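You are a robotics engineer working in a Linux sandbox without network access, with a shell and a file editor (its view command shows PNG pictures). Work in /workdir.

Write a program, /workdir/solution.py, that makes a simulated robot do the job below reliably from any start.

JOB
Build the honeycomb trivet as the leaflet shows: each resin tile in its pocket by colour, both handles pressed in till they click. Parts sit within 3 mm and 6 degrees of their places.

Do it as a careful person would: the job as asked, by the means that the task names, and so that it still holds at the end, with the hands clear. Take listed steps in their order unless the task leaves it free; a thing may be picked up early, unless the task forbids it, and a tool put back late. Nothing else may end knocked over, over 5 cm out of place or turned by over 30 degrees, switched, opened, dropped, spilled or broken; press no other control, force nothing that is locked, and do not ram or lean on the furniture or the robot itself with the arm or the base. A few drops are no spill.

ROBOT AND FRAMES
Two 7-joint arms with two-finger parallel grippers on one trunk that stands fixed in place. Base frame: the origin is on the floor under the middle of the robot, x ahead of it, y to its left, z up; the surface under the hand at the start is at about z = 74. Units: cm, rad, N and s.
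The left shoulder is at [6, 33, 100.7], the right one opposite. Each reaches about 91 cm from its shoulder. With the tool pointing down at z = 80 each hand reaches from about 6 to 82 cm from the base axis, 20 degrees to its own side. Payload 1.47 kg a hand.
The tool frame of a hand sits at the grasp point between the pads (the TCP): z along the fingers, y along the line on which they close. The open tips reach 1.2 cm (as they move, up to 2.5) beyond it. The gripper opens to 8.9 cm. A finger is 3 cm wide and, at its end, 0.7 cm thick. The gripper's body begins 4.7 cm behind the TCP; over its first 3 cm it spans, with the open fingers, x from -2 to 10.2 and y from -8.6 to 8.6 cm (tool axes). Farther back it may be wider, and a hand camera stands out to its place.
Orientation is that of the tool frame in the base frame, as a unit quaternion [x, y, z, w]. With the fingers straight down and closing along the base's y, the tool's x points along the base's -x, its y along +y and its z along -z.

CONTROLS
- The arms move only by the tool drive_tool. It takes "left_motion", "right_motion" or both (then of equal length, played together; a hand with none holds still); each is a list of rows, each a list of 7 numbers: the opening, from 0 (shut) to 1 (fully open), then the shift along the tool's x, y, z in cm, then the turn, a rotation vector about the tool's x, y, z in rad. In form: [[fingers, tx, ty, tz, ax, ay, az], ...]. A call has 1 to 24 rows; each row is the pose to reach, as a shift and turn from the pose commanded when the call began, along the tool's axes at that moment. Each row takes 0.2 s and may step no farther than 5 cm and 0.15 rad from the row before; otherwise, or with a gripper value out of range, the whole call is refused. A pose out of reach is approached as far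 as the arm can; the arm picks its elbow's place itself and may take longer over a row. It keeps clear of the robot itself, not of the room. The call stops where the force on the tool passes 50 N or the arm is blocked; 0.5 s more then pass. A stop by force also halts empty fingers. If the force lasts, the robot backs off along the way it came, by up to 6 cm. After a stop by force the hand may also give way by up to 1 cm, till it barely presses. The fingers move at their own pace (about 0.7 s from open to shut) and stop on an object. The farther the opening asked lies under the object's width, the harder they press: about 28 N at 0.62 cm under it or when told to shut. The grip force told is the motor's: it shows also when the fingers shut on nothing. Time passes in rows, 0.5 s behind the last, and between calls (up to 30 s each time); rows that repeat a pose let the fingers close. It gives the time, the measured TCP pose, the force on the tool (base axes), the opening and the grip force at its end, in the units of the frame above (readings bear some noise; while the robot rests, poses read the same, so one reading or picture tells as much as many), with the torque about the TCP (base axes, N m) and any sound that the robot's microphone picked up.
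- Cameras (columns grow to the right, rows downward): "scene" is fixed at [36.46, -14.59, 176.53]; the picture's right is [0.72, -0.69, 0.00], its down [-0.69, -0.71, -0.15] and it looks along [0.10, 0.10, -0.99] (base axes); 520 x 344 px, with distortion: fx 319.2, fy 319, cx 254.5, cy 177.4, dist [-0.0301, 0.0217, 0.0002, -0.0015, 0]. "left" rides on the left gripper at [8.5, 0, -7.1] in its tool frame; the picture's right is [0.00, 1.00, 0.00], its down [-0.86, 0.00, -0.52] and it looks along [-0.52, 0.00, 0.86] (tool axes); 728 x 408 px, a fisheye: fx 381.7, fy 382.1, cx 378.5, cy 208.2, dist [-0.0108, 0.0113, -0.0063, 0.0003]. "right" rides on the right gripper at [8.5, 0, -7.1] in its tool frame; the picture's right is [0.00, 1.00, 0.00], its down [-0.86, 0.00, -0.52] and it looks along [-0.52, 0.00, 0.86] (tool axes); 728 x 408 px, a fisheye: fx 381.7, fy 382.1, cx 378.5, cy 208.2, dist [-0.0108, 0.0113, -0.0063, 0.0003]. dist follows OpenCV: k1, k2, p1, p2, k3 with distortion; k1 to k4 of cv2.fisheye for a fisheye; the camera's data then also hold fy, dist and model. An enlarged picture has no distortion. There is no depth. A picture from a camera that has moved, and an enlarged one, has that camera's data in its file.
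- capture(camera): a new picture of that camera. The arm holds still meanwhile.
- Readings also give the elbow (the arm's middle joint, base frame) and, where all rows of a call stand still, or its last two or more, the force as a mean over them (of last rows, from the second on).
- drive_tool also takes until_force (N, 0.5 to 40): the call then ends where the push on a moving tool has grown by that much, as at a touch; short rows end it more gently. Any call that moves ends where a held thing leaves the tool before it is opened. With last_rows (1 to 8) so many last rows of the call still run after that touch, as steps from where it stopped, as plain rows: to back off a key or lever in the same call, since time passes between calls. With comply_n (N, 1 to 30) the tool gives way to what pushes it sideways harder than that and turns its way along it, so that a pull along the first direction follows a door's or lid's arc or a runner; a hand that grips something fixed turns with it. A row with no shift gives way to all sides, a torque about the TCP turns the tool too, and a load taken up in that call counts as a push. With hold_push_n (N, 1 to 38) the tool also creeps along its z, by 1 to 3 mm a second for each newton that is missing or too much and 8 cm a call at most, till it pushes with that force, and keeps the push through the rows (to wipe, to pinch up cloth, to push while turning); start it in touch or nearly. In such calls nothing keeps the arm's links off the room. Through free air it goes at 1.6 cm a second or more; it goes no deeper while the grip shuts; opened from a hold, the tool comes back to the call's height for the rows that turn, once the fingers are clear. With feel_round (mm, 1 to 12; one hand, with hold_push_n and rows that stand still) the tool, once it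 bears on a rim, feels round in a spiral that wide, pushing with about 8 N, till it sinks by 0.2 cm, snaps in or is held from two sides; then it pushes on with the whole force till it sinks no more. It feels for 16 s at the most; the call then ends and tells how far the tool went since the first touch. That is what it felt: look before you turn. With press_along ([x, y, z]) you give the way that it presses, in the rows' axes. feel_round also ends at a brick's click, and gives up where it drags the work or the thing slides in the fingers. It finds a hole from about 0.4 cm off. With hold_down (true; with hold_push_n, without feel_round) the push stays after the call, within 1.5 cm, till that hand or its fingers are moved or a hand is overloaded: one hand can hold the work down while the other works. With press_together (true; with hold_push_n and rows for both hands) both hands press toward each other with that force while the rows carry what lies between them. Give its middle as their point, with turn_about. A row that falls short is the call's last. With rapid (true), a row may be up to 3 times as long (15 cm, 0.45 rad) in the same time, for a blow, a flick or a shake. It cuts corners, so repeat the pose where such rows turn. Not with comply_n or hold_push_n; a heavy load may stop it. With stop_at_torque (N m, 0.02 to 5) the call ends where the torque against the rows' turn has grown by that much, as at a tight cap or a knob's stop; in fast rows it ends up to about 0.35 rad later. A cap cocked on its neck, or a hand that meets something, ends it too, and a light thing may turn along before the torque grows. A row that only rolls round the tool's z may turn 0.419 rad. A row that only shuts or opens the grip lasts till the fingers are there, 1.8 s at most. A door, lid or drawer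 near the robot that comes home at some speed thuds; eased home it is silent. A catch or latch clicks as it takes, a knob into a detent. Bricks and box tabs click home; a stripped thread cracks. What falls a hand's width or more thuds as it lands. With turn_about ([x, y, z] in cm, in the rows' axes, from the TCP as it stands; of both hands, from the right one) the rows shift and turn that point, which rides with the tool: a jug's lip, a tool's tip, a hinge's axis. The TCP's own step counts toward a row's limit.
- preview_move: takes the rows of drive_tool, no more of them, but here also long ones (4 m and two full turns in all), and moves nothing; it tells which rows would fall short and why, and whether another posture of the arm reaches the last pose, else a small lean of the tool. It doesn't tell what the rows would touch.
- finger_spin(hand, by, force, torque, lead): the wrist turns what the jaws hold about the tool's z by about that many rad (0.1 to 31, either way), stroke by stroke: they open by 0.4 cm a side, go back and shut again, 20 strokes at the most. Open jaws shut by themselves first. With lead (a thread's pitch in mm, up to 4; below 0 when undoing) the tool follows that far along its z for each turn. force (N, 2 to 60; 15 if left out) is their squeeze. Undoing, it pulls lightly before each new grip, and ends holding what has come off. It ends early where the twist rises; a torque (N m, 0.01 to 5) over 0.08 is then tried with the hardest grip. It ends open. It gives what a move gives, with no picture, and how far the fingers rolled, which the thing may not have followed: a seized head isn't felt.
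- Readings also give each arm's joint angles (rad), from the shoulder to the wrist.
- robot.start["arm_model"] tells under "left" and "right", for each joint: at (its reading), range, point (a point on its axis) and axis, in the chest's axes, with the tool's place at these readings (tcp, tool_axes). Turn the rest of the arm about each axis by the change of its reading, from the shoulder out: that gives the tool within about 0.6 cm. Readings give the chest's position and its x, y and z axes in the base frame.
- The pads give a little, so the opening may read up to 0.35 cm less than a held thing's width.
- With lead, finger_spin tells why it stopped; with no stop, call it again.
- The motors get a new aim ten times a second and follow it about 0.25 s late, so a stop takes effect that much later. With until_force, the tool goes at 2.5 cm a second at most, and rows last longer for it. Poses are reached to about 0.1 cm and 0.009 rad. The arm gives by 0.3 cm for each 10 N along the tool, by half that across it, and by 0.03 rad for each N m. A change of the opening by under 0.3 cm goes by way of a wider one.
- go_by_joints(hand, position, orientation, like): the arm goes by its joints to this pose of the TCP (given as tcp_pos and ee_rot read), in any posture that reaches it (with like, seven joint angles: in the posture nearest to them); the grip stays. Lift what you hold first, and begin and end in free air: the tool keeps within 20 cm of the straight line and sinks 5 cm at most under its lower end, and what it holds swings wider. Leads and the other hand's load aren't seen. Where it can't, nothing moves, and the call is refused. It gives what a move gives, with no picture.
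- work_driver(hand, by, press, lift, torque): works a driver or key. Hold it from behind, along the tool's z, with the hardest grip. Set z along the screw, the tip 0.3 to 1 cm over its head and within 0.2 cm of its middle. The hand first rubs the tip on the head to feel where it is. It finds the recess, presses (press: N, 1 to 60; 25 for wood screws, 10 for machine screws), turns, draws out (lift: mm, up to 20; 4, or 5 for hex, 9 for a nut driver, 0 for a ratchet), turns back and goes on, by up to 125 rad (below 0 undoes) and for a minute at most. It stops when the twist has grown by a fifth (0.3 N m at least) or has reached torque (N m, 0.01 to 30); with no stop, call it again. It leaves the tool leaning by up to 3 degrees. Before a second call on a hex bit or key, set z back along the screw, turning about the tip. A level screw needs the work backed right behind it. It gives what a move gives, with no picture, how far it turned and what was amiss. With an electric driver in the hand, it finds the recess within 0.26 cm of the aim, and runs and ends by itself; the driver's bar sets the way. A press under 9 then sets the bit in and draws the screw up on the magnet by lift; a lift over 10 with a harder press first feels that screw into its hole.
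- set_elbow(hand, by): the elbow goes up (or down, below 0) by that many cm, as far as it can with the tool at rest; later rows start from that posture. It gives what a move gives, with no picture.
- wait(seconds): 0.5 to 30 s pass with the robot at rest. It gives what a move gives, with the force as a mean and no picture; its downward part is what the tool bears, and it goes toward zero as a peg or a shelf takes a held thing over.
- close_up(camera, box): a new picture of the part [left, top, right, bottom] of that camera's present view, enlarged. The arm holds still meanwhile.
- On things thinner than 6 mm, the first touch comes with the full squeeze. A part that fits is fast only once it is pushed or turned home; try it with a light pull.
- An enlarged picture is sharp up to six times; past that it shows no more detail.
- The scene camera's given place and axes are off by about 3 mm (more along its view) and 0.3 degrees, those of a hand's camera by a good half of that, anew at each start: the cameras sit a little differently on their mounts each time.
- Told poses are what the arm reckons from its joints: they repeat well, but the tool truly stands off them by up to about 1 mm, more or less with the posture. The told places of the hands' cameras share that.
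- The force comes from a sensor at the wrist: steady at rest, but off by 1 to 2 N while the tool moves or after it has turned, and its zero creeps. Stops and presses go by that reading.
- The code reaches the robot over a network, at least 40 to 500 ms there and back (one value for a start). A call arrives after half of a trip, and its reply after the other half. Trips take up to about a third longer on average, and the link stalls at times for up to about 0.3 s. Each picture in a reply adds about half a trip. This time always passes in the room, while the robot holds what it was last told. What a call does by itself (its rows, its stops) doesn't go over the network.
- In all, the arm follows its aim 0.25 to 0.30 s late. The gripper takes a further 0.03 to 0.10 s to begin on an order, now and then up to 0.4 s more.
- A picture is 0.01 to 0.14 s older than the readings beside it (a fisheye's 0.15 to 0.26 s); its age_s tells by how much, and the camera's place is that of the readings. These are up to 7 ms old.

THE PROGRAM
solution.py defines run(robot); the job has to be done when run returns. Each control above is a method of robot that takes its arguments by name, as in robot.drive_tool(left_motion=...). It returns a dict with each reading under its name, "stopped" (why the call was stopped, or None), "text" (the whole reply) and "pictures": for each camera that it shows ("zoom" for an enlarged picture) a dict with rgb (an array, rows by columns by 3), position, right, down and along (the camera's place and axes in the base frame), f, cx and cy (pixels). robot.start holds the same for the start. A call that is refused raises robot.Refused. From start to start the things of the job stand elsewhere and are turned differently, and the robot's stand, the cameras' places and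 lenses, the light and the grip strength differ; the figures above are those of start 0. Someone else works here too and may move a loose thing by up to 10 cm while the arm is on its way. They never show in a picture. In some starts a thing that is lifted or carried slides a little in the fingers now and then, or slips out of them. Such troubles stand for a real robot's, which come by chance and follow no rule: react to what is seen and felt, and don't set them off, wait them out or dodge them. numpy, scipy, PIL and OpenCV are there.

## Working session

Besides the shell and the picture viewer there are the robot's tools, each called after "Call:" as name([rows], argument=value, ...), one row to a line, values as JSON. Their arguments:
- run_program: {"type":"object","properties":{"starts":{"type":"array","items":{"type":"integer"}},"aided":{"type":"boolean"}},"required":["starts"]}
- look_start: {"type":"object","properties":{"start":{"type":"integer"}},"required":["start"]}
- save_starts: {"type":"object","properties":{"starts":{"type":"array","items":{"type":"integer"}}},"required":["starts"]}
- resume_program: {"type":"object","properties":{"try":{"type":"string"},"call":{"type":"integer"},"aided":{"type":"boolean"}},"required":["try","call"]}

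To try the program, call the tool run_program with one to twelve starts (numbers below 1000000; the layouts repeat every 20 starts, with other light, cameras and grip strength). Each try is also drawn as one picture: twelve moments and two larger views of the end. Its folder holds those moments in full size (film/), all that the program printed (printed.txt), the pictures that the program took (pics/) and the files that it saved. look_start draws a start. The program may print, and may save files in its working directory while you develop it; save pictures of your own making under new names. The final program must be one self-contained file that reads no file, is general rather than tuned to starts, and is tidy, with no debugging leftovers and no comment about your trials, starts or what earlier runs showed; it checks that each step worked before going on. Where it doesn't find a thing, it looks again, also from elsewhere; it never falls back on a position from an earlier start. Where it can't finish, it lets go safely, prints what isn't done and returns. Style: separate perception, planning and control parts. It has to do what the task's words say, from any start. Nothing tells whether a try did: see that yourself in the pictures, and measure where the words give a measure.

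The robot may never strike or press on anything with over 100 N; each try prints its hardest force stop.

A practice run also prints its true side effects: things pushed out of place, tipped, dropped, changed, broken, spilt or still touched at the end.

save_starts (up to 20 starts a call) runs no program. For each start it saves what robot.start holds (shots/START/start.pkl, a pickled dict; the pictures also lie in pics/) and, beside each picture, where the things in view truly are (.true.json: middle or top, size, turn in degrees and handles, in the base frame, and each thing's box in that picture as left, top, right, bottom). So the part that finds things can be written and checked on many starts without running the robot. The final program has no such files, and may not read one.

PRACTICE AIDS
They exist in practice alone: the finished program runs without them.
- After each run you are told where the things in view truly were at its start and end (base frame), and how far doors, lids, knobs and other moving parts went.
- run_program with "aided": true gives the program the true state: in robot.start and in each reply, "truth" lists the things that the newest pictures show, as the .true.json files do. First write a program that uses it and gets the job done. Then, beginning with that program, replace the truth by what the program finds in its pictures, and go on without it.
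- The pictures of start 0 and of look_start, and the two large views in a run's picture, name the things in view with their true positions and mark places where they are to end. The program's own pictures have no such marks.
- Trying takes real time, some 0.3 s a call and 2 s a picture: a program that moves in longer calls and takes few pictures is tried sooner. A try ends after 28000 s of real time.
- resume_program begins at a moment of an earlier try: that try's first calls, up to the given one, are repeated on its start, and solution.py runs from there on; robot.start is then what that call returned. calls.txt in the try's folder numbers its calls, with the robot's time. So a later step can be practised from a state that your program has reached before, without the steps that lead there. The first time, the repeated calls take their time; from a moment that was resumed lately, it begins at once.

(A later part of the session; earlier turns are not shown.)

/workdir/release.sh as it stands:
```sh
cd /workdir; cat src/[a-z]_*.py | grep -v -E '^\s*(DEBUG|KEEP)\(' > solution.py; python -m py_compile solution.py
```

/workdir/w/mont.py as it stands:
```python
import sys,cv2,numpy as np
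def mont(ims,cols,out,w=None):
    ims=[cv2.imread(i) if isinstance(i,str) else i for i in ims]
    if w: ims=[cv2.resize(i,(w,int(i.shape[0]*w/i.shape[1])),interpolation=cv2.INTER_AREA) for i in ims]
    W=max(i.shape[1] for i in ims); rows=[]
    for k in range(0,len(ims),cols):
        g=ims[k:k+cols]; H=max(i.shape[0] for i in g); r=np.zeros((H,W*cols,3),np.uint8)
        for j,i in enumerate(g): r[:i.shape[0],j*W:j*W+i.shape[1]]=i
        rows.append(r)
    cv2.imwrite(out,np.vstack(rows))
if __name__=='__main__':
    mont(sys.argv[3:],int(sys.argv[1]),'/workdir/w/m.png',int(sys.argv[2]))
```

```bash
cd /workdir; sh release.sh; wc -l solution.py; md5sum solution.py; awk 'length>100' solution.py; grep -nE "open\(|np\.load|pickle|DEBUG|KEEP|truth|imwrite|imread|PRACTICE|topple|ready_tips" solution.py; python -m pyflakes solution.py 2>&1 | head; diff w/sol_022.py solution.py | grep '^>' | head -90
```

```text
1973 solution.py
04d693306789b87fca0c3b05e5f7317d  solution.py
python3.13: No module named pyflakes
>     flip: np.ndarray = None     # swaps top and underside, if they are alike
> 
>     def facing(self, frame, eye):
>         """The flip, or no move at all: whichever turns the top toward an eye."""
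>         behind = (self.flip is not None
>                   and (eye - frame[:3, 3]) @ frame[:3, 2] < self.flip[2, 3] / 2)
>         return self.flip if behind else np.eye(4)
> TILE_FLIP = pose(-UP * TILE_HEIGHT, turn(x=math.pi))
> TILE_CAP = np.vstack([hexagon(TILE_ACROSS - 2 * TILE_BEVEL), TILE_TOP])
> TILE_BODY = np.vstack([TILE_CAP, transform(TILE_FLIP, TILE_CAP)])
> TILE_SIDES = np.vstack([ring(TILE_ACROSS / 2, 24, -share * TILE_HEIGHT) for share in (0.3, 0.7)])
> TILE = Model([TILE_TOP, TILE_BODY], [TILE_BLOCK], 0.3, crest=TILE_CREST, flip=TILE_FLIP)
>     scale, side_up = view.scale(frame[:3, 3]), model.facing(frame, view.frame[:3, 3])
>     for number, piece in enumerate(transform(side_up, piece) for piece in model.pieces):
>     face = model.facing(frame, view.frame[:3, 3])[:3, 3]
>     crests = np.where(numbers[:, None] == 0, points * model.crest + face, points)
>         return self.is_tile and tilt(frame) > 0.8
> 
>     def spots_at(self, frame):
>         """A standing tile's faces mirror the table, so its paint is read on its upper sides."""
>         if self.is_on_edge(frame):
>             return TILE_SIDES[transform(frame, TILE_SIDES)[:, 2].argsort()[-16:]]
>         return self.spots
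>             pixels = view.project(transform(frame, self.spots_at(frame)))
>         yaws = np.arange(24) * math.pi / 12
>                  [turn(z=yaw) @ turn(y=math.pi / 2) for yaw in yaws[:12]]]
>             kinds += [[turn(*axis) @ rotation for rotation in flat for axis in ring(0.6, 10)],
>                       [turn(z=yaw) @ turn(y=slant) for yaw in yaws for slant in (0.9, 1.2)]]
>         marks = np.vstack([points, part.spots_at(seed)])
>         pixels = view.project(transform(seed, marks)) + moves[:, None]
>     side_up = part.model.facing(best.frame, best.frame[:3, 3] + 1000 * UP)
>     return best.frame @ side_up if found else None
> def edge_grips():
>     """Across the thickness of a tile that stands on its edge."""
>     for yaw, lean in itertools.product((math.pi / 2, -math.pi / 2), (0.0, 0.26, -0.26, SIXTH / 2)):
>         rotation = turn(z=lean) @ turn(y=math.pi / 2) @ tool_rotation(yaw)
>         for depth, slack, cost in ((1.6, 1.6, 0.0), (0.9, 0.8, 0.5)):
>             point = -UP * TILE_HEIGHT / 2 - rotation[:, 2] * (TILE_ACROSS / 2 - depth)
>             yield Grip(pinch(rotation, 0.0, TILE_HEIGHT, point), TILE_HEIGHT, slack,
>                        cost + abs(lean))
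> 
> 
>     A fallen handle is laid on its side, or so near to that that it rolls there. A tile that
>     stands on its edge is let go at such a slant that it tips onto its face.
>     slants, grips = [np.eye(3)], None
>         slants, grips = [turn(x=math.pi / 2), turn(x=2.15)], list(lifting_grips())
>     elif part.is_on_edge(frame):
>         slants, grips = [np.eye(3), turn(y=0.95)], [*edge_grips(), *tile_grips()]
>     poses = [pose(rotation=turn(z=yaw) @ slant)
>              for slant in slants for yaw in np.arange(4) * math.pi / 2]
>         self.snags = []         # tool poses that a hand failed to get to
>         tool = move.source @ move.grip.tool
>         try:
>             self.bench.travel(arm, above(tool))
>         except FellShort:
>             self.bench.snags.append(tool)
>             raise
>         arm, tool = self.bench.arm(plan[0]), plan[1]
>         arm.asked = 0.0
>         self.bench.travel(arm, above(tool))
>         arm.settle(above(tool, 1.2), 0.15)
>         for seat in () if item.part.is_on_edge(item.frame) else bench.seats(item):
>         if item.part.is_tile and item.seat is not None and not item.stuck:
```

Call:
run_program(starts=[4000,4121,4242,4363,4484,4505,4626,4747,4868,4989])

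```text
start 4000: the program ran to its end; ended at 805 s after 394 calls; force stops 0; side effects: none; picture: runs/028_start4000/film.png
truly, at the start (base frame, cm): trivet base middle [50.5, -5.6, 75.3], turned 163.0 degrees; red resin tile middle [73.1, 9.9, 75.9], turned -91.0 degrees; blue resin tile middle [61.2, -24.6, 75.9], turned 129.0 degrees; orange resin tile middle [56.6, 22.3, 75.9], turned 29.0 degrees; green resin tile middle [45.2, 13.9, 75.0], turned 176.0 degrees; black resin tile middle [70.8, -11.9, 75.0], turned 72.0 degrees; purple resin tile middle [46.4, -27.0, 75.0], turned -98.0 degrees; yellow resin tile middle [62.3, 13.2, 75.9], turned -79.0 degrees; walnut handle middle [66.8, 22.0, 77.1], turned -90.0 degrees; walnut handle middle [66.8, -34.0, 77.1], turned -90.0 degrees; three-tile board middle [62.3, -29.5, 74.9], turned -90.0 degrees; four-tile board middle [62.3, 17.5, 74.9], turned -90.0 degrees; orange t-shirt middle [65.3, 38.3, 77.1], its own corners (two of the hem, then the upper outer ends) [[62.0, 37.3, 74.7], [64.9, 36.8, 74.1], [71.5, 29.9, 74.1], [62.9, 48.2, 74.2]], the middle of its top edge [70.0, 41.0, 74.2], 21% lying open; pink polishing cloth middle [69.7, -50.2, 76.5], its own corners [[72.6, -60.1, 74.7], [63.9, -56.0, 74.7], [64.2, -40.9, 75.1], [72.1, -44.1, 74.5]], 30% lying open
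truly, at the end (base frame, cm): trivet base middle [50.5, -5.6, 75.3], turned 163.0 degrees; red resin tile middle [45.3, -4.0, 76.9], turned 103.0 degrees; blue resin tile middle [46.5, -9.3, 76.9], turned -138.0 degrees; orange resin tile middle [51.7, -11.1, 76.9], turned 43.0 degrees; green resin tile middle [55.8, -7.3, 76.9], turned 163.0 degrees; black resin tile middle [54.6, -1.9, 76.9], turned 162.0 degrees; purple resin tile middle [49.3, -0.2, 76.9], turned 43.0 degrees; yellow resin tile middle [50.5, -5.7, 76.9], turned -77.0 degrees; walnut handle middle [40.3, -2.4, 77.9], turned -17.0 degrees; walnut handle middle [60.7, -8.9, 77.9], turned -17.0 degrees; jig jaw middle [54.2, 56.7, 74.6], turned 90.0 degrees; jig jaw middle [62.5, 57.4, 74.6], turned -90.0 degrees; orange t-shirt middle [65.3, 38.3, 77.1], its own corners (two of the hem, then the upper outer ends) [[62.0, 37.3, 74.7], [64.9, 36.8, 74.1], [71.5, 29.9, 74.1], [62.9, 48.2, 74.2]], the middle of its top edge [70.0, 41.0, 74.2], 21% lying open; pink polishing cloth middle [69.7, -50.2, 76.5], its own corners [[72.6, -60.1, 74.7], [63.9, -56.0, 74.7], [64.2, -40.9, 75.1], [72.1, -44.1, 74.5]], 30% lying open; clamp knob middle [70.0, 57.0, 75.0], turned 90.0 degrees; laundry basket middle [74.0, -50.5, 79.0], turned -90.0 degrees
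Setback: the orange tile isn't where it was.
The trivet is built.

start 4121: the program ran to its end; ended at 773 s after 378 calls; force stops 0; side effects: none; picture: runs/028_start4121/film.png
truly, at the start (base frame, cm): trivet base middle [53.8, -4.0, 75.3], turned -170.0 degrees; red resin tile middle [67.2, 11.5, 75.0], turned 8.0 degrees; blue resin tile middle [49.1, -22.4, 75.9], turned -10.0 degrees; orange resin tile middle [37.1, 29.7, 75.0], turned 15.0 degrees; green resin tile middle [35.9, 16.0, 75.0], turned -97.0 degrees; black resin tile middle [66.0, -20.2, 75.9], turned -107.0 degrees; purple resin tile middle [34.3, -22.3, 75.0], turned 19.0 degrees; yellow resin tile middle [58.0, 20.9, 75.9], turned 146.0 degrees; walnut handle middle [61.8, 27.0, 77.1], turned -90.0 degrees; walnut handle middle [61.8, -29.0, 77.1], turned -90.0 degrees; four-tile board middle [57.3, 22.5, 74.9], turned -90.0 degrees; orange t-shirt middle [60.3, 43.3, 77.1], its own corners (two of the hem, then the upper outer ends) [[57.0, 42.3, 74.7], [59.9, 41.8, 74.1], [66.5, 34.9, 74.1], [57.9, 53.2, 74.2]], the middle of its top edge [65.0, 46.0, 74.2], 21% lying open; three-tile board middle [57.3, -24.5, 74.9], turned -90.0 degrees
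truly, at the end (base frame, cm): trivet base middle [53.8, -4.0, 75.3], turned -170.0 degrees; red resin tile middle [48.4, -5.0, 76.9], turned 130.0 degrees; blue resin tile middle [52.0, -9.2, 76.9], turned 71.0 degrees; orange resin tile middle [57.3, -8.2, 76.9], turned 130.0 degrees; green resin tile middle [59.3, -3.1, 76.9], turned -110.0 degrees; black resin tile middle [55.7, 1.2, 76.9], turned 10.0 degrees; purple resin tile middle [50.3, 0.1, 76.9], turned -110.0 degrees; yellow resin tile middle [53.8, -4.1, 76.9], turned 130.0 degrees; walnut handle middle [64.3, -2.1, 77.9], turned -170.0 degrees; walnut handle middle [43.3, -5.9, 77.9], turned -170.0 degrees; orange t-shirt middle [60.3, 43.3, 77.1], its own corners (two of the hem, then the upper outer ends) [[57.0, 42.3, 74.7], [59.9, 41.8, 74.1], [66.5, 34.9, 74.1], [57.9, 53.2, 74.2]], the middle of its top edge [65.0, 46.0, 74.2], 21% lying open; pink polishing cloth middle [64.7, -45.2, 76.5], its own corners [[67.6, -55.1, 74.7], [58.9, -51.0, 74.7], [59.2, -35.9, 75.1], [67.1, -39.1, 74.5]], 30% lying open; laundry basket middle [69.0, -45.5, 79.0], turned -90.0 degrees; blue polishing cloth middle [73.6, -45.5, 76.4], its own corners [[75.3, -40.0, 74.5], [68.4, -36.6, 74.5], [69.3, -52.5, 74.5], [79.1, -55.1, 74.7]], 31% lying open
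The trivet is built.

start 4242: the program ran to its end; ended at 704 s after 395 calls; force stops 0; side effects: none; picture: runs/028_start4242/film.png
truly, at the start (base frame, cm): trivet base middle [59.0, -6.0, 75.3], turned -90.0 degrees; red resin tile middle [72.0, 14.2, 75.9], turned 150.0 degrees; blue resin tile middle [60.7, -24.9, 75.9], turned -18.0 degrees; orange resin tile middle [41.7, 25.7, 75.0], turned -11.0 degrees; green resin tile middle [54.2, 11.1, 75.9], turned -103.0 degrees; black resin tile middle [71.2, -25.9, 75.9], turned -107.0 degrees; purple resin tile middle [39.1, -26.3, 75.0], turned -134.0 degrees; yellow resin tile middle [63.1, 18.1, 75.9], turned -159.0 degrees; walnut handle middle [65.8, 27.5, 75.0], turned 62.0 degrees; walnut handle middle [67.0, -34.7, 77.1], turned -90.0 degrees; three-tile board middle [62.5, -30.2, 74.9], turned -90.0 degrees; pink polishing cloth middle [69.7, -50.2, 76.5], its own corners [[72.6, -60.1, 74.7], [63.9, -56.0, 74.7], [64.1, -40.9, 75.1], [72.1, -44.2, 74.5]], 30% lying open; laundry basket middle [74.0, -50.5, 79.0], turned -90.0 degrees; four-tile board middle [62.3, 17.5, 74.9], turned -90.0 degrees; blue polishing cloth middle [78.6, -50.5, 76.4], its own corners [[80.2, -45.1, 74.5], [73.4, -41.6, 74.5], [74.3, -57.5, 74.5], [84.1, -60.1, 74.7]], 31% lying open; trivet leaflet middle [88.8, -17.4, 87.3], turned -94.0 degrees
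truly, at the end (base frame, cm): trivet base middle [59.0, -6.0, 75.3], turned -90.0 degrees; red resin tile middle [59.1, -11.5, 76.9], turned 90.0 degrees; blue resin tile middle [63.8, -8.7, 76.9], turned -30.0 degrees; orange resin tile middle [63.8, -3.3, 76.9], turned -90.0 degrees; green resin tile middle [59.0, -0.5, 76.9], turned -91.0 degrees; black resin tile middle [54.2, -3.3, 76.9], turned -90.0 degrees; purple resin tile middle [54.3, -8.7, 76.9], turned -90.0 degrees; yellow resin tile middle [59.1, -6.0, 76.9], turned -150.0 degrees; walnut handle middle [59.0, 4.7, 77.9], turned -90.0 degrees; walnut handle middle [59.0, -16.7, 77.9], turned -90.0 degrees; jig jaw middle [54.2, 56.6, 74.6], turned 90.0 degrees; jig jaw middle [62.5, 57.4, 74.6], turned -90.0 degrees; orange t-shirt middle [65.4, 38.3, 77.1], its own corners (two of the hem, then the upper outer ends) [[62.1, 37.3, 74.7], [64.9, 36.7, 74.1], [71.7, 29.9, 74.1], [62.9, 48.2, 74.2]], the middle of its top edge [70.0, 41.0, 74.2], 21% lying open; pink polishing cloth middle [69.7, -50.2, 76.5], its own corners [[72.6, -60.1, 74.7], [63.9, -56.0, 74.7], [64.1, -40.9, 75.1], [72.1, -44.2, 74.5]], 30% lying open; clamp knob middle [70.0, 57.0, 75.0], turned 90.0 degrees; laundry basket middle [74.0, -50.5, 79.0], turned -90.0 degrees
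The trivet is built.

start 4363: the program ran to its end; ended at 718 s after 374 calls; force stops 0; side effects: none; picture: runs/028_start4363/film.png
truly, at the start (base frame, cm): trivet base middle [56.9, -6.6, 75.3], turned -19.0 degrees; red resin tile middle [71.0, 13.2, 75.9], turned -90.0 degrees; blue resin tile middle [62.1, -23.8, 75.9], turned -67.0 degrees; orange resin tile middle [43.3, 25.6, 75.0], turned 19.0 degrees; green resin tile middle [52.0, 12.6, 75.9], turned -113.0 degrees; black resin tile middle [71.0, -25.2, 75.9], turned -107.0 degrees; purple resin tile middle [42.6, -27.3, 75.0], turned -178.0 degrees; yellow resin tile middle [63.3, 13.1, 75.9], turned -79.0 degrees; walnut handle middle [65.3, 22.3, 76.8], turned 149.0 degrees; walnut handle middle [68.4, -34.0, 76.8], turned 130.0 degrees; three-tile board middle [62.3, -29.5, 74.9], turned -90.0 degrees; four-tile board middle [62.3, 17.5, 74.9], turned -90.0 degrees; pink polishing cloth middle [69.7, -50.2, 76.5], its own corners [[72.6, -60.1, 74.7], [63.9, -56.0, 74.7], [64.2, -40.9, 75.1], [72.1, -44.1, 74.5]], 30% lying open; orange t-shirt middle [65.3, 38.3, 77.1], its own corners (two of the hem, then the upper outer ends) [[62.0, 37.3, 74.7], [64.9, 36.8, 74.1], [71.5, 29.9, 74.1], [62.9, 48.2, 74.2]], the middle of its top edge [70.0, 41.0, 74.2], 21% lying open
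truly, at the end (base frame, cm): trivet base middle [56.9, -6.5, 75.3], turned -19.0 degrees; red resin tile middle [62.1, -8.3, 76.9], turned -79.0 degrees; blue resin tile middle [61.0, -2.9, 76.9], turned -19.0 degrees; orange resin tile middle [55.9, -1.2, 76.9], turned 41.0 degrees; green resin tile middle [51.6, -4.8, 76.9], turned -138.0 degrees; black resin tile middle [52.8, -10.1, 76.9], turned -19.0 degrees; purple resin tile middle [58.0, -12.0, 76.9], turned 161.0 degrees; yellow resin tile middle [56.9, -6.5, 76.9], turned -79.0 degrees; walnut handle middle [46.7, -3.1, 77.9], turned 161.0 degrees; walnut handle middle [67.0, -10.0, 77.9], turned 161.0 degrees; orange t-shirt middle [65.3, 38.3, 77.1], its own corners (two of the hem, then the upper outer ends) [[62.0, 37.3, 74.7], [64.9, 36.8, 74.1], [71.5, 29.9, 74.1], [62.9, 48.2, 74.2]], the middle of its top edge [70.0, 41.0, 74.2], 21% lying open; pink polishing cloth middle [69.7, -50.2, 76.5], its own corners [[72.6, -60.1, 74.7], [63.9, -56.0, 74.7], [64.2, -40.9, 75.1], [72.1, -44.1, 74.5]], 30% lying open; laundry basket middle [74.0, -50.5, 79.0], turned -90.0 degrees; three-tile board middle [62.3, -29.5, 74.9], turned -90.0 degrees
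The trivet is built.

start 4484: the program ran to its end; ended at 708 s after 392 calls; force stops 0; side effects: none; picture: runs/028_start4484/film.png
truly, at the start (base frame, cm): trivet base middle [55.3, -6.2, 75.3], turned -98.0 degrees; red resin tile middle [66.0, 13.2, 75.9], turned -90.0 degrees; blue resin tile middle [56.3, -28.4, 75.9], turned 2.0 degrees; orange resin tile middle [35.7, 24.9, 75.0], turned 89.0 degrees; green resin tile middle [35.6, 17.2, 75.0], turned -106.0 degrees; black resin tile middle [66.0, -25.2, 75.9], turned -107.0 degrees; purple resin tile middle [37.9, -13.1, 75.0], turned 176.0 degrees; yellow resin tile middle [58.4, 12.9, 75.9], turned 161.0 degrees; walnut handle middle [61.8, 22.0, 77.1], turned -90.0 degrees; walnut handle middle [61.8, -34.0, 77.1], turned -90.0 degrees; four-tile board middle [57.3, 17.5, 74.9], turned -90.0 degrees; orange t-shirt middle [60.3, 38.3, 77.1], its own corners (two of the hem, then the upper outer ends) [[57.0, 37.3, 74.7], [59.9, 36.8, 74.1], [66.5, 29.9, 74.1], [57.9, 48.2, 74.2]], the middle of its top edge [65.0, 41.0, 74.2], 21% lying open; three-tile board middle [57.3, -29.5, 74.9], turned -90.0 degrees
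truly, at the end (base frame, cm): trivet base middle [55.3, -6.2, 75.3], turned -98.0 degrees; red resin tile middle [54.5, -11.7, 76.9], turned -158.0 degrees; blue resin tile middle [59.6, -9.6, 76.9], turned 142.0 degrees; orange resin tile middle [60.4, -4.1, 76.9], turned 82.0 degrees; green resin tile middle [56.0, -0.8, 76.9], turned -98.0 degrees; black resin tile middle [51.0, -2.8, 76.9], turned -98.0 degrees; purple resin tile middle [50.2, -8.2, 76.9], turned -98.0 degrees; yellow resin tile middle [55.3, -6.2, 76.9], turned 142.0 degrees; walnut handle middle [56.7, 4.4, 77.9], turned -98.0 degrees; walnut handle middle [53.8, -16.8, 77.9], turned -98.0 degrees; jig jaw middle [49.2, 56.6, 74.6], turned 90.0 degrees; jig jaw middle [57.5, 57.4, 74.6], turned -90.0 degrees; pink polishing cloth middle [64.7, -50.2, 76.5], its own corners [[67.6, -60.1, 74.7], [58.9, -56.0, 74.7], [59.2, -40.9, 75.1], [67.1, -44.1, 74.5]], 30% lying open; orange t-shirt middle [60.3, 38.3, 77.1], its own corners (two of the hem, then the upper outer ends) [[57.0, 37.3, 74.7], [59.9, 36.8, 74.1], [66.5, 29.9, 74.1], [57.9, 48.2, 74.2]], the middle of its top edge [65.0, 41.0, 74.2], 21% lying open; laundry basket middle [69.0, -50.5, 79.0], turned -90.0 degrees; three-tile board middle [57.3, -29.5, 74.9], turned -90.0 degrees
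Setback: stopped in row 5 (right hand): the held thing left the tool.
The trivet is built.

start 4505: the program ran to its end; ended at 726 s after 431 calls; force stops 0; side effects: none; picture: runs/028_start4505/film.png
truly, at the start (base frame, cm): trivet base middle [65.6, -6.9, 75.3], turned -88.0 degrees; red resin tile middle [76.0, 11.9, 75.9], turned -95.0 degrees; blue resin tile middle [67.3, -25.2, 75.9], turned -76.0 degrees; orange resin tile middle [62.6, 21.7, 75.9], turned -108.0 degrees; green resin tile middle [50.5, 17.2, 75.0], turned 78.0 degrees; black resin tile middle [76.0, -25.2, 75.9], turned -107.0 degrees; purple resin tile middle [47.8, -23.4, 75.0], turned 168.0 degrees; yellow resin tile middle [68.0, 10.9, 75.9], turned 84.0 degrees; walnut handle middle [73.8, 21.1, 76.8], turned 179.0 degrees; walnut handle middle [71.8, -34.0, 77.1], turned -90.0 degrees; four-tile board middle [67.7, 17.0, 74.9], turned -95.0 degrees; three-tile board middle [67.3, -29.5, 74.9], turned -90.0 degrees; orange t-shirt middle [70.3, 38.3, 77.1], its own corners (two of the hem, then the upper outer ends) [[67.0, 37.3, 74.7], [69.9, 36.8, 74.1], [76.5, 29.9, 74.1], [67.9, 48.2, 74.2]], the middle of its top edge [75.0, 41.0, 74.2], 21% lying open
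truly, at the end (base frame, cm): trivet base middle [65.6, -6.9, 75.3], turned -88.0 degrees; red resin tile middle [65.8, -12.4, 76.9], turned -88.0 degrees; blue resin tile middle [70.5, -9.5, 76.9], turned -88.0 degrees; orange resin tile middle [70.3, -4.0, 76.9], turned -28.0 degrees; green resin tile middle [65.5, -1.4, 76.9], turned 32.0 degrees; black resin tile middle [60.7, -4.3, 76.9], turned 33.0 degrees; purple resin tile middle [61.0, -9.8, 76.9], turned -88.0 degrees; yellow resin tile middle [65.6, -6.9, 76.9], turned 92.0 degrees; walnut handle middle [65.2, 3.8, 77.9], turned 92.0 degrees; walnut handle middle [65.9, -17.6, 77.9], turned -88.0 degrees; jig jaw middle [59.2, 56.7, 74.6], turned 90.0 degrees; jig jaw middle [67.5, 57.4, 74.6], turned -90.0 degrees; orange t-shirt middle [70.3, 38.3, 77.1], its own corners (two of the hem, then the upper outer ends) [[67.0, 37.3, 74.7], [69.9, 36.8, 74.1], [76.5, 29.9, 74.1], [67.9, 48.2, 74.2]], the middle of its top edge [75.0, 41.0, 74.2], 21% lying open; pink polishing cloth middle [74.7, -50.2, 76.5], its own corners [[77.6, -60.1, 74.7], [68.9, -56.0, 74.7], [69.2, -40.9, 75.1], [77.1, -44.1, 74.5]], 30% lying open
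Setback: stopped in row 7 (right hand): the held thing left the tool.
The trivet is built.

start 4626: the program ran to its end; ended at 781 s after 413 calls; force stops 0; side effects: none; picture: runs/028_start4626/film.png
truly, at the start (base frame, cm): trivet base middle [64.5, -5.0, 75.3], turned -1.0 degrees; red resin tile middle [77.3, 12.8, 75.9], turned -123.0 degrees; blue resin tile middle [67.7, -26.9, 75.9], turned 78.0 degrees; orange resin tile middle [51.1, 28.7, 75.0], turned -17.0 degrees; green resin tile middle [46.1, 12.2, 75.0], turned 99.0 degrees; black resin tile middle [76.2, -24.9, 75.9], turned -105.0 degrees; purple resin tile middle [58.8, -20.9, 75.7], turned -77.0 degrees; yellow resin tile middle [67.3, 13.2, 75.9], turned -79.0 degrees; walnut handle middle [69.7, 23.0, 76.4], turned -177.0 degrees; walnut handle middle [72.3, -33.8, 77.1], turned -88.0 degrees; four-tile board middle [67.3, 17.5, 74.9], turned -90.0 degrees; three-tile board middle [67.6, -29.4, 74.9], turned -88.0 degrees; orange t-shirt middle [70.3, 38.3, 77.1], its own corners (two of the hem, then the upper outer ends) [[67.0, 37.3, 74.7], [69.9, 36.8, 74.1], [76.5, 29.9, 74.1], [67.9, 48.2, 74.2]], the middle of its top edge [75.0, 41.0, 74.2], 21% lying open
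truly, at the end (base frame, cm): trivet base middle [64.5, -5.0, 75.3], turned -1.0 degrees; red resin tile middle [69.9, -5.2, 76.9], turned -121.0 degrees; blue resin tile middle [67.3, -0.3, 76.9], turned 179.0 degrees; orange resin tile middle [61.8, -0.3, 76.9], turned -1.0 degrees; green resin tile middle [59.0, -5.0, 76.9], turned 119.0 degrees; black resin tile middle [61.7, -9.7, 76.9], turned -61.0 degrees; purple resin tile middle [67.2, -9.8, 76.9], turned -121.0 degrees; yellow resin tile middle [64.5, -5.1, 76.9], turned -61.0 degrees; walnut handle middle [53.8, -4.8, 77.9], turned 179.0 degrees; walnut handle middle [75.1, -5.2, 77.9], turned -1.0 degrees; orange t-shirt middle [70.3, 38.3, 77.1], its own corners (two of the hem, then the upper outer ends) [[67.0, 37.3, 74.7], [69.9, 36.8, 74.1], [76.5, 29.9, 74.1], [67.9, 48.2, 74.2]], the middle of its top edge [75.0, 41.0, 74.2], 21% lying open; pink polishing cloth middle [74.8, -50.4, 76.5], its own corners [[77.7, -60.3, 74.7], [69.0, -56.3, 74.7], [69.1, -41.1, 75.1], [77.1, -44.3, 74.5]], 30% lying open
Setback: stopped in row 5 (left hand): the held thing left the tool.
Setback: stopped in row 3 (right hand): the held thing left the tool.
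The trivet is built.

start 4747: the program ran to its end; ended at 727 s after 424 calls; force stops 0; side effects: none; picture: runs/028_start4747/film.png
truly, at the start (base frame, cm): trivet base middle [52.2, -3.1, 75.3], turned 0.0 degrees; red resin tile middle [65.7, 17.0, 75.9], turned -94.0 degrees; blue resin tile middle [57.3, -20.2, 75.9], turned -76.0 degrees; orange resin tile middle [46.9, 33.0, 75.5], turned 36.0 degrees; green resin tile middle [42.5, 18.0, 75.5], turned -3.0 degrees; black resin tile middle [67.3, -23.7, 75.9], turned 14.0 degrees; purple resin tile middle [46.0, -24.0, 75.9], turned 159.0 degrees; yellow resin tile middle [57.1, 19.0, 75.9], turned -6.0 degrees; walnut handle middle [65.6, 23.2, 75.7], turned -72.0 degrees; walnut handle middle [61.8, -29.0, 77.1], turned -90.0 degrees; four-tile board middle [57.4, 21.9, 74.9], turned -94.0 degrees; three-tile board middle [57.3, -24.5, 74.9], turned -90.0 degrees; orange t-shirt middle [60.3, 43.3, 77.1], its own corners (two of the hem, then the upper outer ends) [[57.0, 42.3, 74.7], [59.9, 41.8, 74.1], [66.5, 34.9, 74.1], [57.9, 53.2, 74.2]], the middle of its top edge [65.0, 46.0, 74.2], 21% lying open
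truly, at the end (base frame, cm): trivet base middle [52.2, -3.1, 75.3], turned 0.0 degrees; red resin tile middle [57.8, -3.1, 76.9], turned -60.0 degrees; blue resin tile middle [55.0, 1.7, 76.9], turned 0.0 degrees; orange resin tile middle [49.5, 1.6, 76.9], turned 60.0 degrees; green resin tile middle [46.7, -3.1, 76.9], turned 60.0 degrees; black resin tile middle [49.5, -7.9, 76.9], turned 121.0 degrees; purple resin tile middle [55.0, -8.0, 76.9], turned 120.0 degrees; yellow resin tile middle [52.3, -3.1, 76.9], turned 0.0 degrees; walnut handle middle [62.9, -3.1, 77.9], turned 0.0 degrees; walnut handle middle [41.5, -3.1, 77.9], turned -180.0 degrees; jig jaw middle [49.2, 61.6, 74.6], turned 90.0 degrees; orange t-shirt middle [60.3, 43.3, 77.1], its own corners (two of the hem, then the upper outer ends) [[57.0, 42.3, 74.7], [59.9, 41.8, 74.1], [66.5, 34.9, 74.1], [57.9, 53.2, 74.2]], the middle of its top edge [65.0, 46.0, 74.2], 21% lying open; pink polishing cloth middle [64.7, -45.2, 76.5], its own corners [[67.6, -55.1, 74.7], [58.9, -51.0, 74.7], [59.2, -35.9, 75.1], [67.1, -39.1, 74.5]], 30% lying open; clamp knob middle [65.0, 62.0, 75.0], turned 90.0 degrees; laundry basket middle [69.0, -45.5, 79.0], turned -90.0 degrees; blue polishing cloth middle [73.6, -45.5, 76.4], its own corners [[75.3, -40.0, 74.5], [68.4, -36.6, 74.5], [69.3, -52.5, 74.5], [79.1, -55.1, 74.7]], 31% lying open
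Setback: the black tile isn't where it was.
The trivet is built.

start 4868: the program ran to its end; ended at 675 s after 396 calls; force stops 0; side effects: none; picture: runs/028_start4868/film.png
truly, at the start (base frame, cm): trivet base middle [40.1, -3.4, 75.3], turned 171.0 degrees; red resin tile middle [66.0, 13.2, 75.9], turned -90.0 degrees; blue resin tile middle [51.0, -26.8, 75.9], turned -80.0 degrees; orange resin tile middle [35.0, 28.0, 75.0], turned -42.0 degrees; green resin tile middle [36.3, 17.0, 75.0], turned 126.0 degrees; black resin tile middle [67.8, -6.1, 75.0], turned 92.0 degrees; purple resin tile middle [43.3, -24.6, 75.6], turned -164.0 degrees; yellow resin tile middle [57.3, 13.2, 75.9], turned -79.0 degrees; walnut handle middle [61.8, 22.0, 77.1], turned -90.0 degrees; walnut handle middle [61.8, -34.0, 77.1], turned -90.0 degrees; four-tile board middle [57.3, 17.5, 74.9], turned -90.0 degrees; orange t-shirt middle [60.3, 38.3, 77.1], its own corners (two of the hem, then the upper outer ends) [[57.0, 37.3, 74.7], [59.9, 36.8, 74.1], [66.5, 29.9, 74.1], [57.9, 48.2, 74.2]], the middle of its top edge [65.0, 41.0, 74.2], 21% lying open; three-tile board middle [57.3, -29.5, 74.9], turned -90.0 degrees
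truly, at the end (base frame, cm): trivet base middle [40.1, -3.4, 75.3], turned 171.0 degrees; red resin tile middle [34.7, -2.6, 76.9], turned -68.0 degrees; blue resin tile middle [36.7, -7.7, 76.9], turned -9.0 degrees; orange resin tile middle [42.1, -8.5, 76.9], turned 51.0 degrees; green resin tile middle [45.4, -4.2, 76.9], turned 111.0 degrees; black resin tile middle [43.6, 0.9, 76.9], turned 171.0 degrees; purple resin tile middle [38.1, 1.7, 76.9], turned 171.0 degrees; yellow resin tile middle [40.1, -3.5, 76.9], turned -69.0 degrees; walnut handle middle [29.5, -1.8, 77.9], turned -9.0 degrees; walnut handle middle [50.6, -5.0, 77.9], turned -8.0 degrees; jig jaw middle [49.2, 56.6, 74.6], turned 90.0 degrees; jig jaw middle [57.5, 57.4, 74.6], turned -90.0 degrees; pink polishing cloth middle [64.7, -50.2, 76.5], its own corners [[67.6, -60.1, 74.7], [58.9, -56.0, 74.7], [59.2, -40.9, 75.1], [67.1, -44.1, 74.5]], 30% lying open; orange t-shirt middle [60.3, 38.3, 77.1], its own corners (two of the hem, then the upper outer ends) [[57.0, 37.3, 74.7], [59.9, 36.8, 74.1], [66.5, 29.9, 74.1], [57.9, 48.2, 74.2]], the middle of its top edge [65.0, 41.0, 74.2], 21% lying open; clamp knob middle [65.0, 57.0, 75.0], turned 90.0 degrees; laundry basket middle [69.0, -50.5, 79.0], turned -90.0 degrees
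Setback: the blue tile isn't where it was.
The trivet is built.

start 4989: the program ran to its end; ended at 835 s after 401 calls; force stops 0; side effects: none; picture: runs/028_start4989/film.png
truly, at the start (base frame, cm): trivet base middle [49.9, -3.8, 75.3], turned 178.0 degrees; red resin tile middle [71.0, 18.2, 75.9], turned -90.0 degrees; blue resin tile middle [61.3, -22.8, 75.9], turned 44.0 degrees; orange resin tile middle [36.6, 17.9, 75.0], turned 44.0 degrees; green resin tile middle [45.5, 11.4, 75.0], turned -166.0 degrees; black resin tile middle [69.8, -5.5, 75.0], turned -16.0 degrees; purple resin tile middle [50.9, -26.9, 75.9], turned 123.0 degrees; yellow resin tile middle [62.5, 17.3, 75.9], turned 22.0 degrees; walnut handle middle [66.8, 27.0, 77.1], turned -90.0 degrees; walnut handle middle [67.2, -29.2, 77.1], turned -86.0 degrees; three-tile board middle [62.4, -25.0, 74.9], turned -86.0 degrees; pink polishing cloth middle [69.7, -45.2, 76.5], its own corners [[72.6, -55.1, 74.7], [63.9, -51.0, 74.7], [64.1, -35.9, 75.1], [72.1, -39.2, 74.5]], 30% lying open; laundry basket middle [74.0, -45.5, 79.0], turned -90.0 degrees; four-tile board middle [62.3, 22.5, 74.9], turned -90.0 degrees; blue polishing cloth middle [78.6, -45.5, 76.4], its own corners [[80.2, -40.1, 74.5], [73.4, -36.6, 74.5], [74.3, -52.5, 74.5], [84.1, -55.1, 74.7]], 31% lying open; orange t-shirt middle [65.3, 43.3, 77.1], its own corners (two of the hem, then the upper outer ends) [[62.1, 42.3, 74.7], [64.9, 41.7, 74.1], [71.5, 34.9, 74.1], [62.9, 53.2, 74.2]], the middle of its top edge [70.0, 46.0, 74.2], 21% lying open
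truly, at the end (base frame, cm): trivet base middle [49.9, -3.8, 75.3], turned 178.0 degrees; red resin tile middle [44.4, -3.7, 76.9], turned 179.0 degrees; blue resin tile middle [47.0, -8.4, 76.9], turned 119.0 degrees; orange resin tile middle [52.5, -8.6, 76.9], turned 58.0 degrees; green resin tile middle [55.4, -3.9, 76.9], turned 178.0 degrees; black resin tile middle [52.8, 0.9, 76.9], turned -2.0 degrees; purple resin tile middle [47.3, 1.0, 76.9], turned 118.0 degrees; yellow resin tile middle [49.8, -3.9, 76.9], turned -1.0 degrees; walnut handle middle [39.2, -3.5, 77.9], turned -2.0 degrees; walnut handle middle [60.6, -4.1, 77.9], turned -1.0 degrees; jig jaw middle [54.2, 61.6, 74.6], turned 90.0 degrees; jig jaw middle [62.5, 62.4, 74.6], turned -90.0 degrees; orange t-shirt middle [65.3, 43.3, 77.1], its own corners (two of the hem, then the upper outer ends) [[62.1, 42.3, 74.7], [64.9, 41.7, 74.1], [71.5, 34.9, 74.1], [62.9, 53.2, 74.2]], the middle of its top edge [70.0, 46.0, 74.2], 21% lying open; pink polishing cloth middle [69.7, -45.2, 76.5], its own corners [[72.6, -55.1, 74.7], [63.9, -51.0, 74.7], [64.1, -35.9, 75.1], [72.1, -39.2, 74.5]], 30% lying open; clamp knob middle [70.0, 62.0, 75.0], turned 90.0 degrees; laundry basket middle [74.0, -45.5, 79.0], turned -90.0 degrees
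Setback: the red tile isn't where it was.
The trivet is built.
```

```bash
cd /workdir; P=runs/028_start4626/pics; python w/mont.py 7 220 $(ls $P/*zoom.png | tail -35); ls $P/*zoom.png | tail -35 | xargs -n1 basename | tr '\n' ' '
```

```text
203_zoom.png 215_zoom.png 223_zoom.png 235_zoom.png 238_zoom.png 252_zoom.png 260_zoom.png 271_zoom.png 274_zoom.png 285_zoom.png 293_zoom.png 303_zoom.png 307_zoom.png 317_zoom.png 325_zoom.png 334_zoom.png 337_zoom.png 351_zoom.png 360_zoom.png 363_zoom.png 366_zoom.png 374_zoom.png 383_zoom.png 386_zoom.png 397_zoom.png 407_zoom.png 411_zoom.png 415_zoom.png 422_zoom.png 432_zoom.png 435_zoom.png 439_zoom.png 446_zoom.png 458_zoom.png 461_zoom.png 
```

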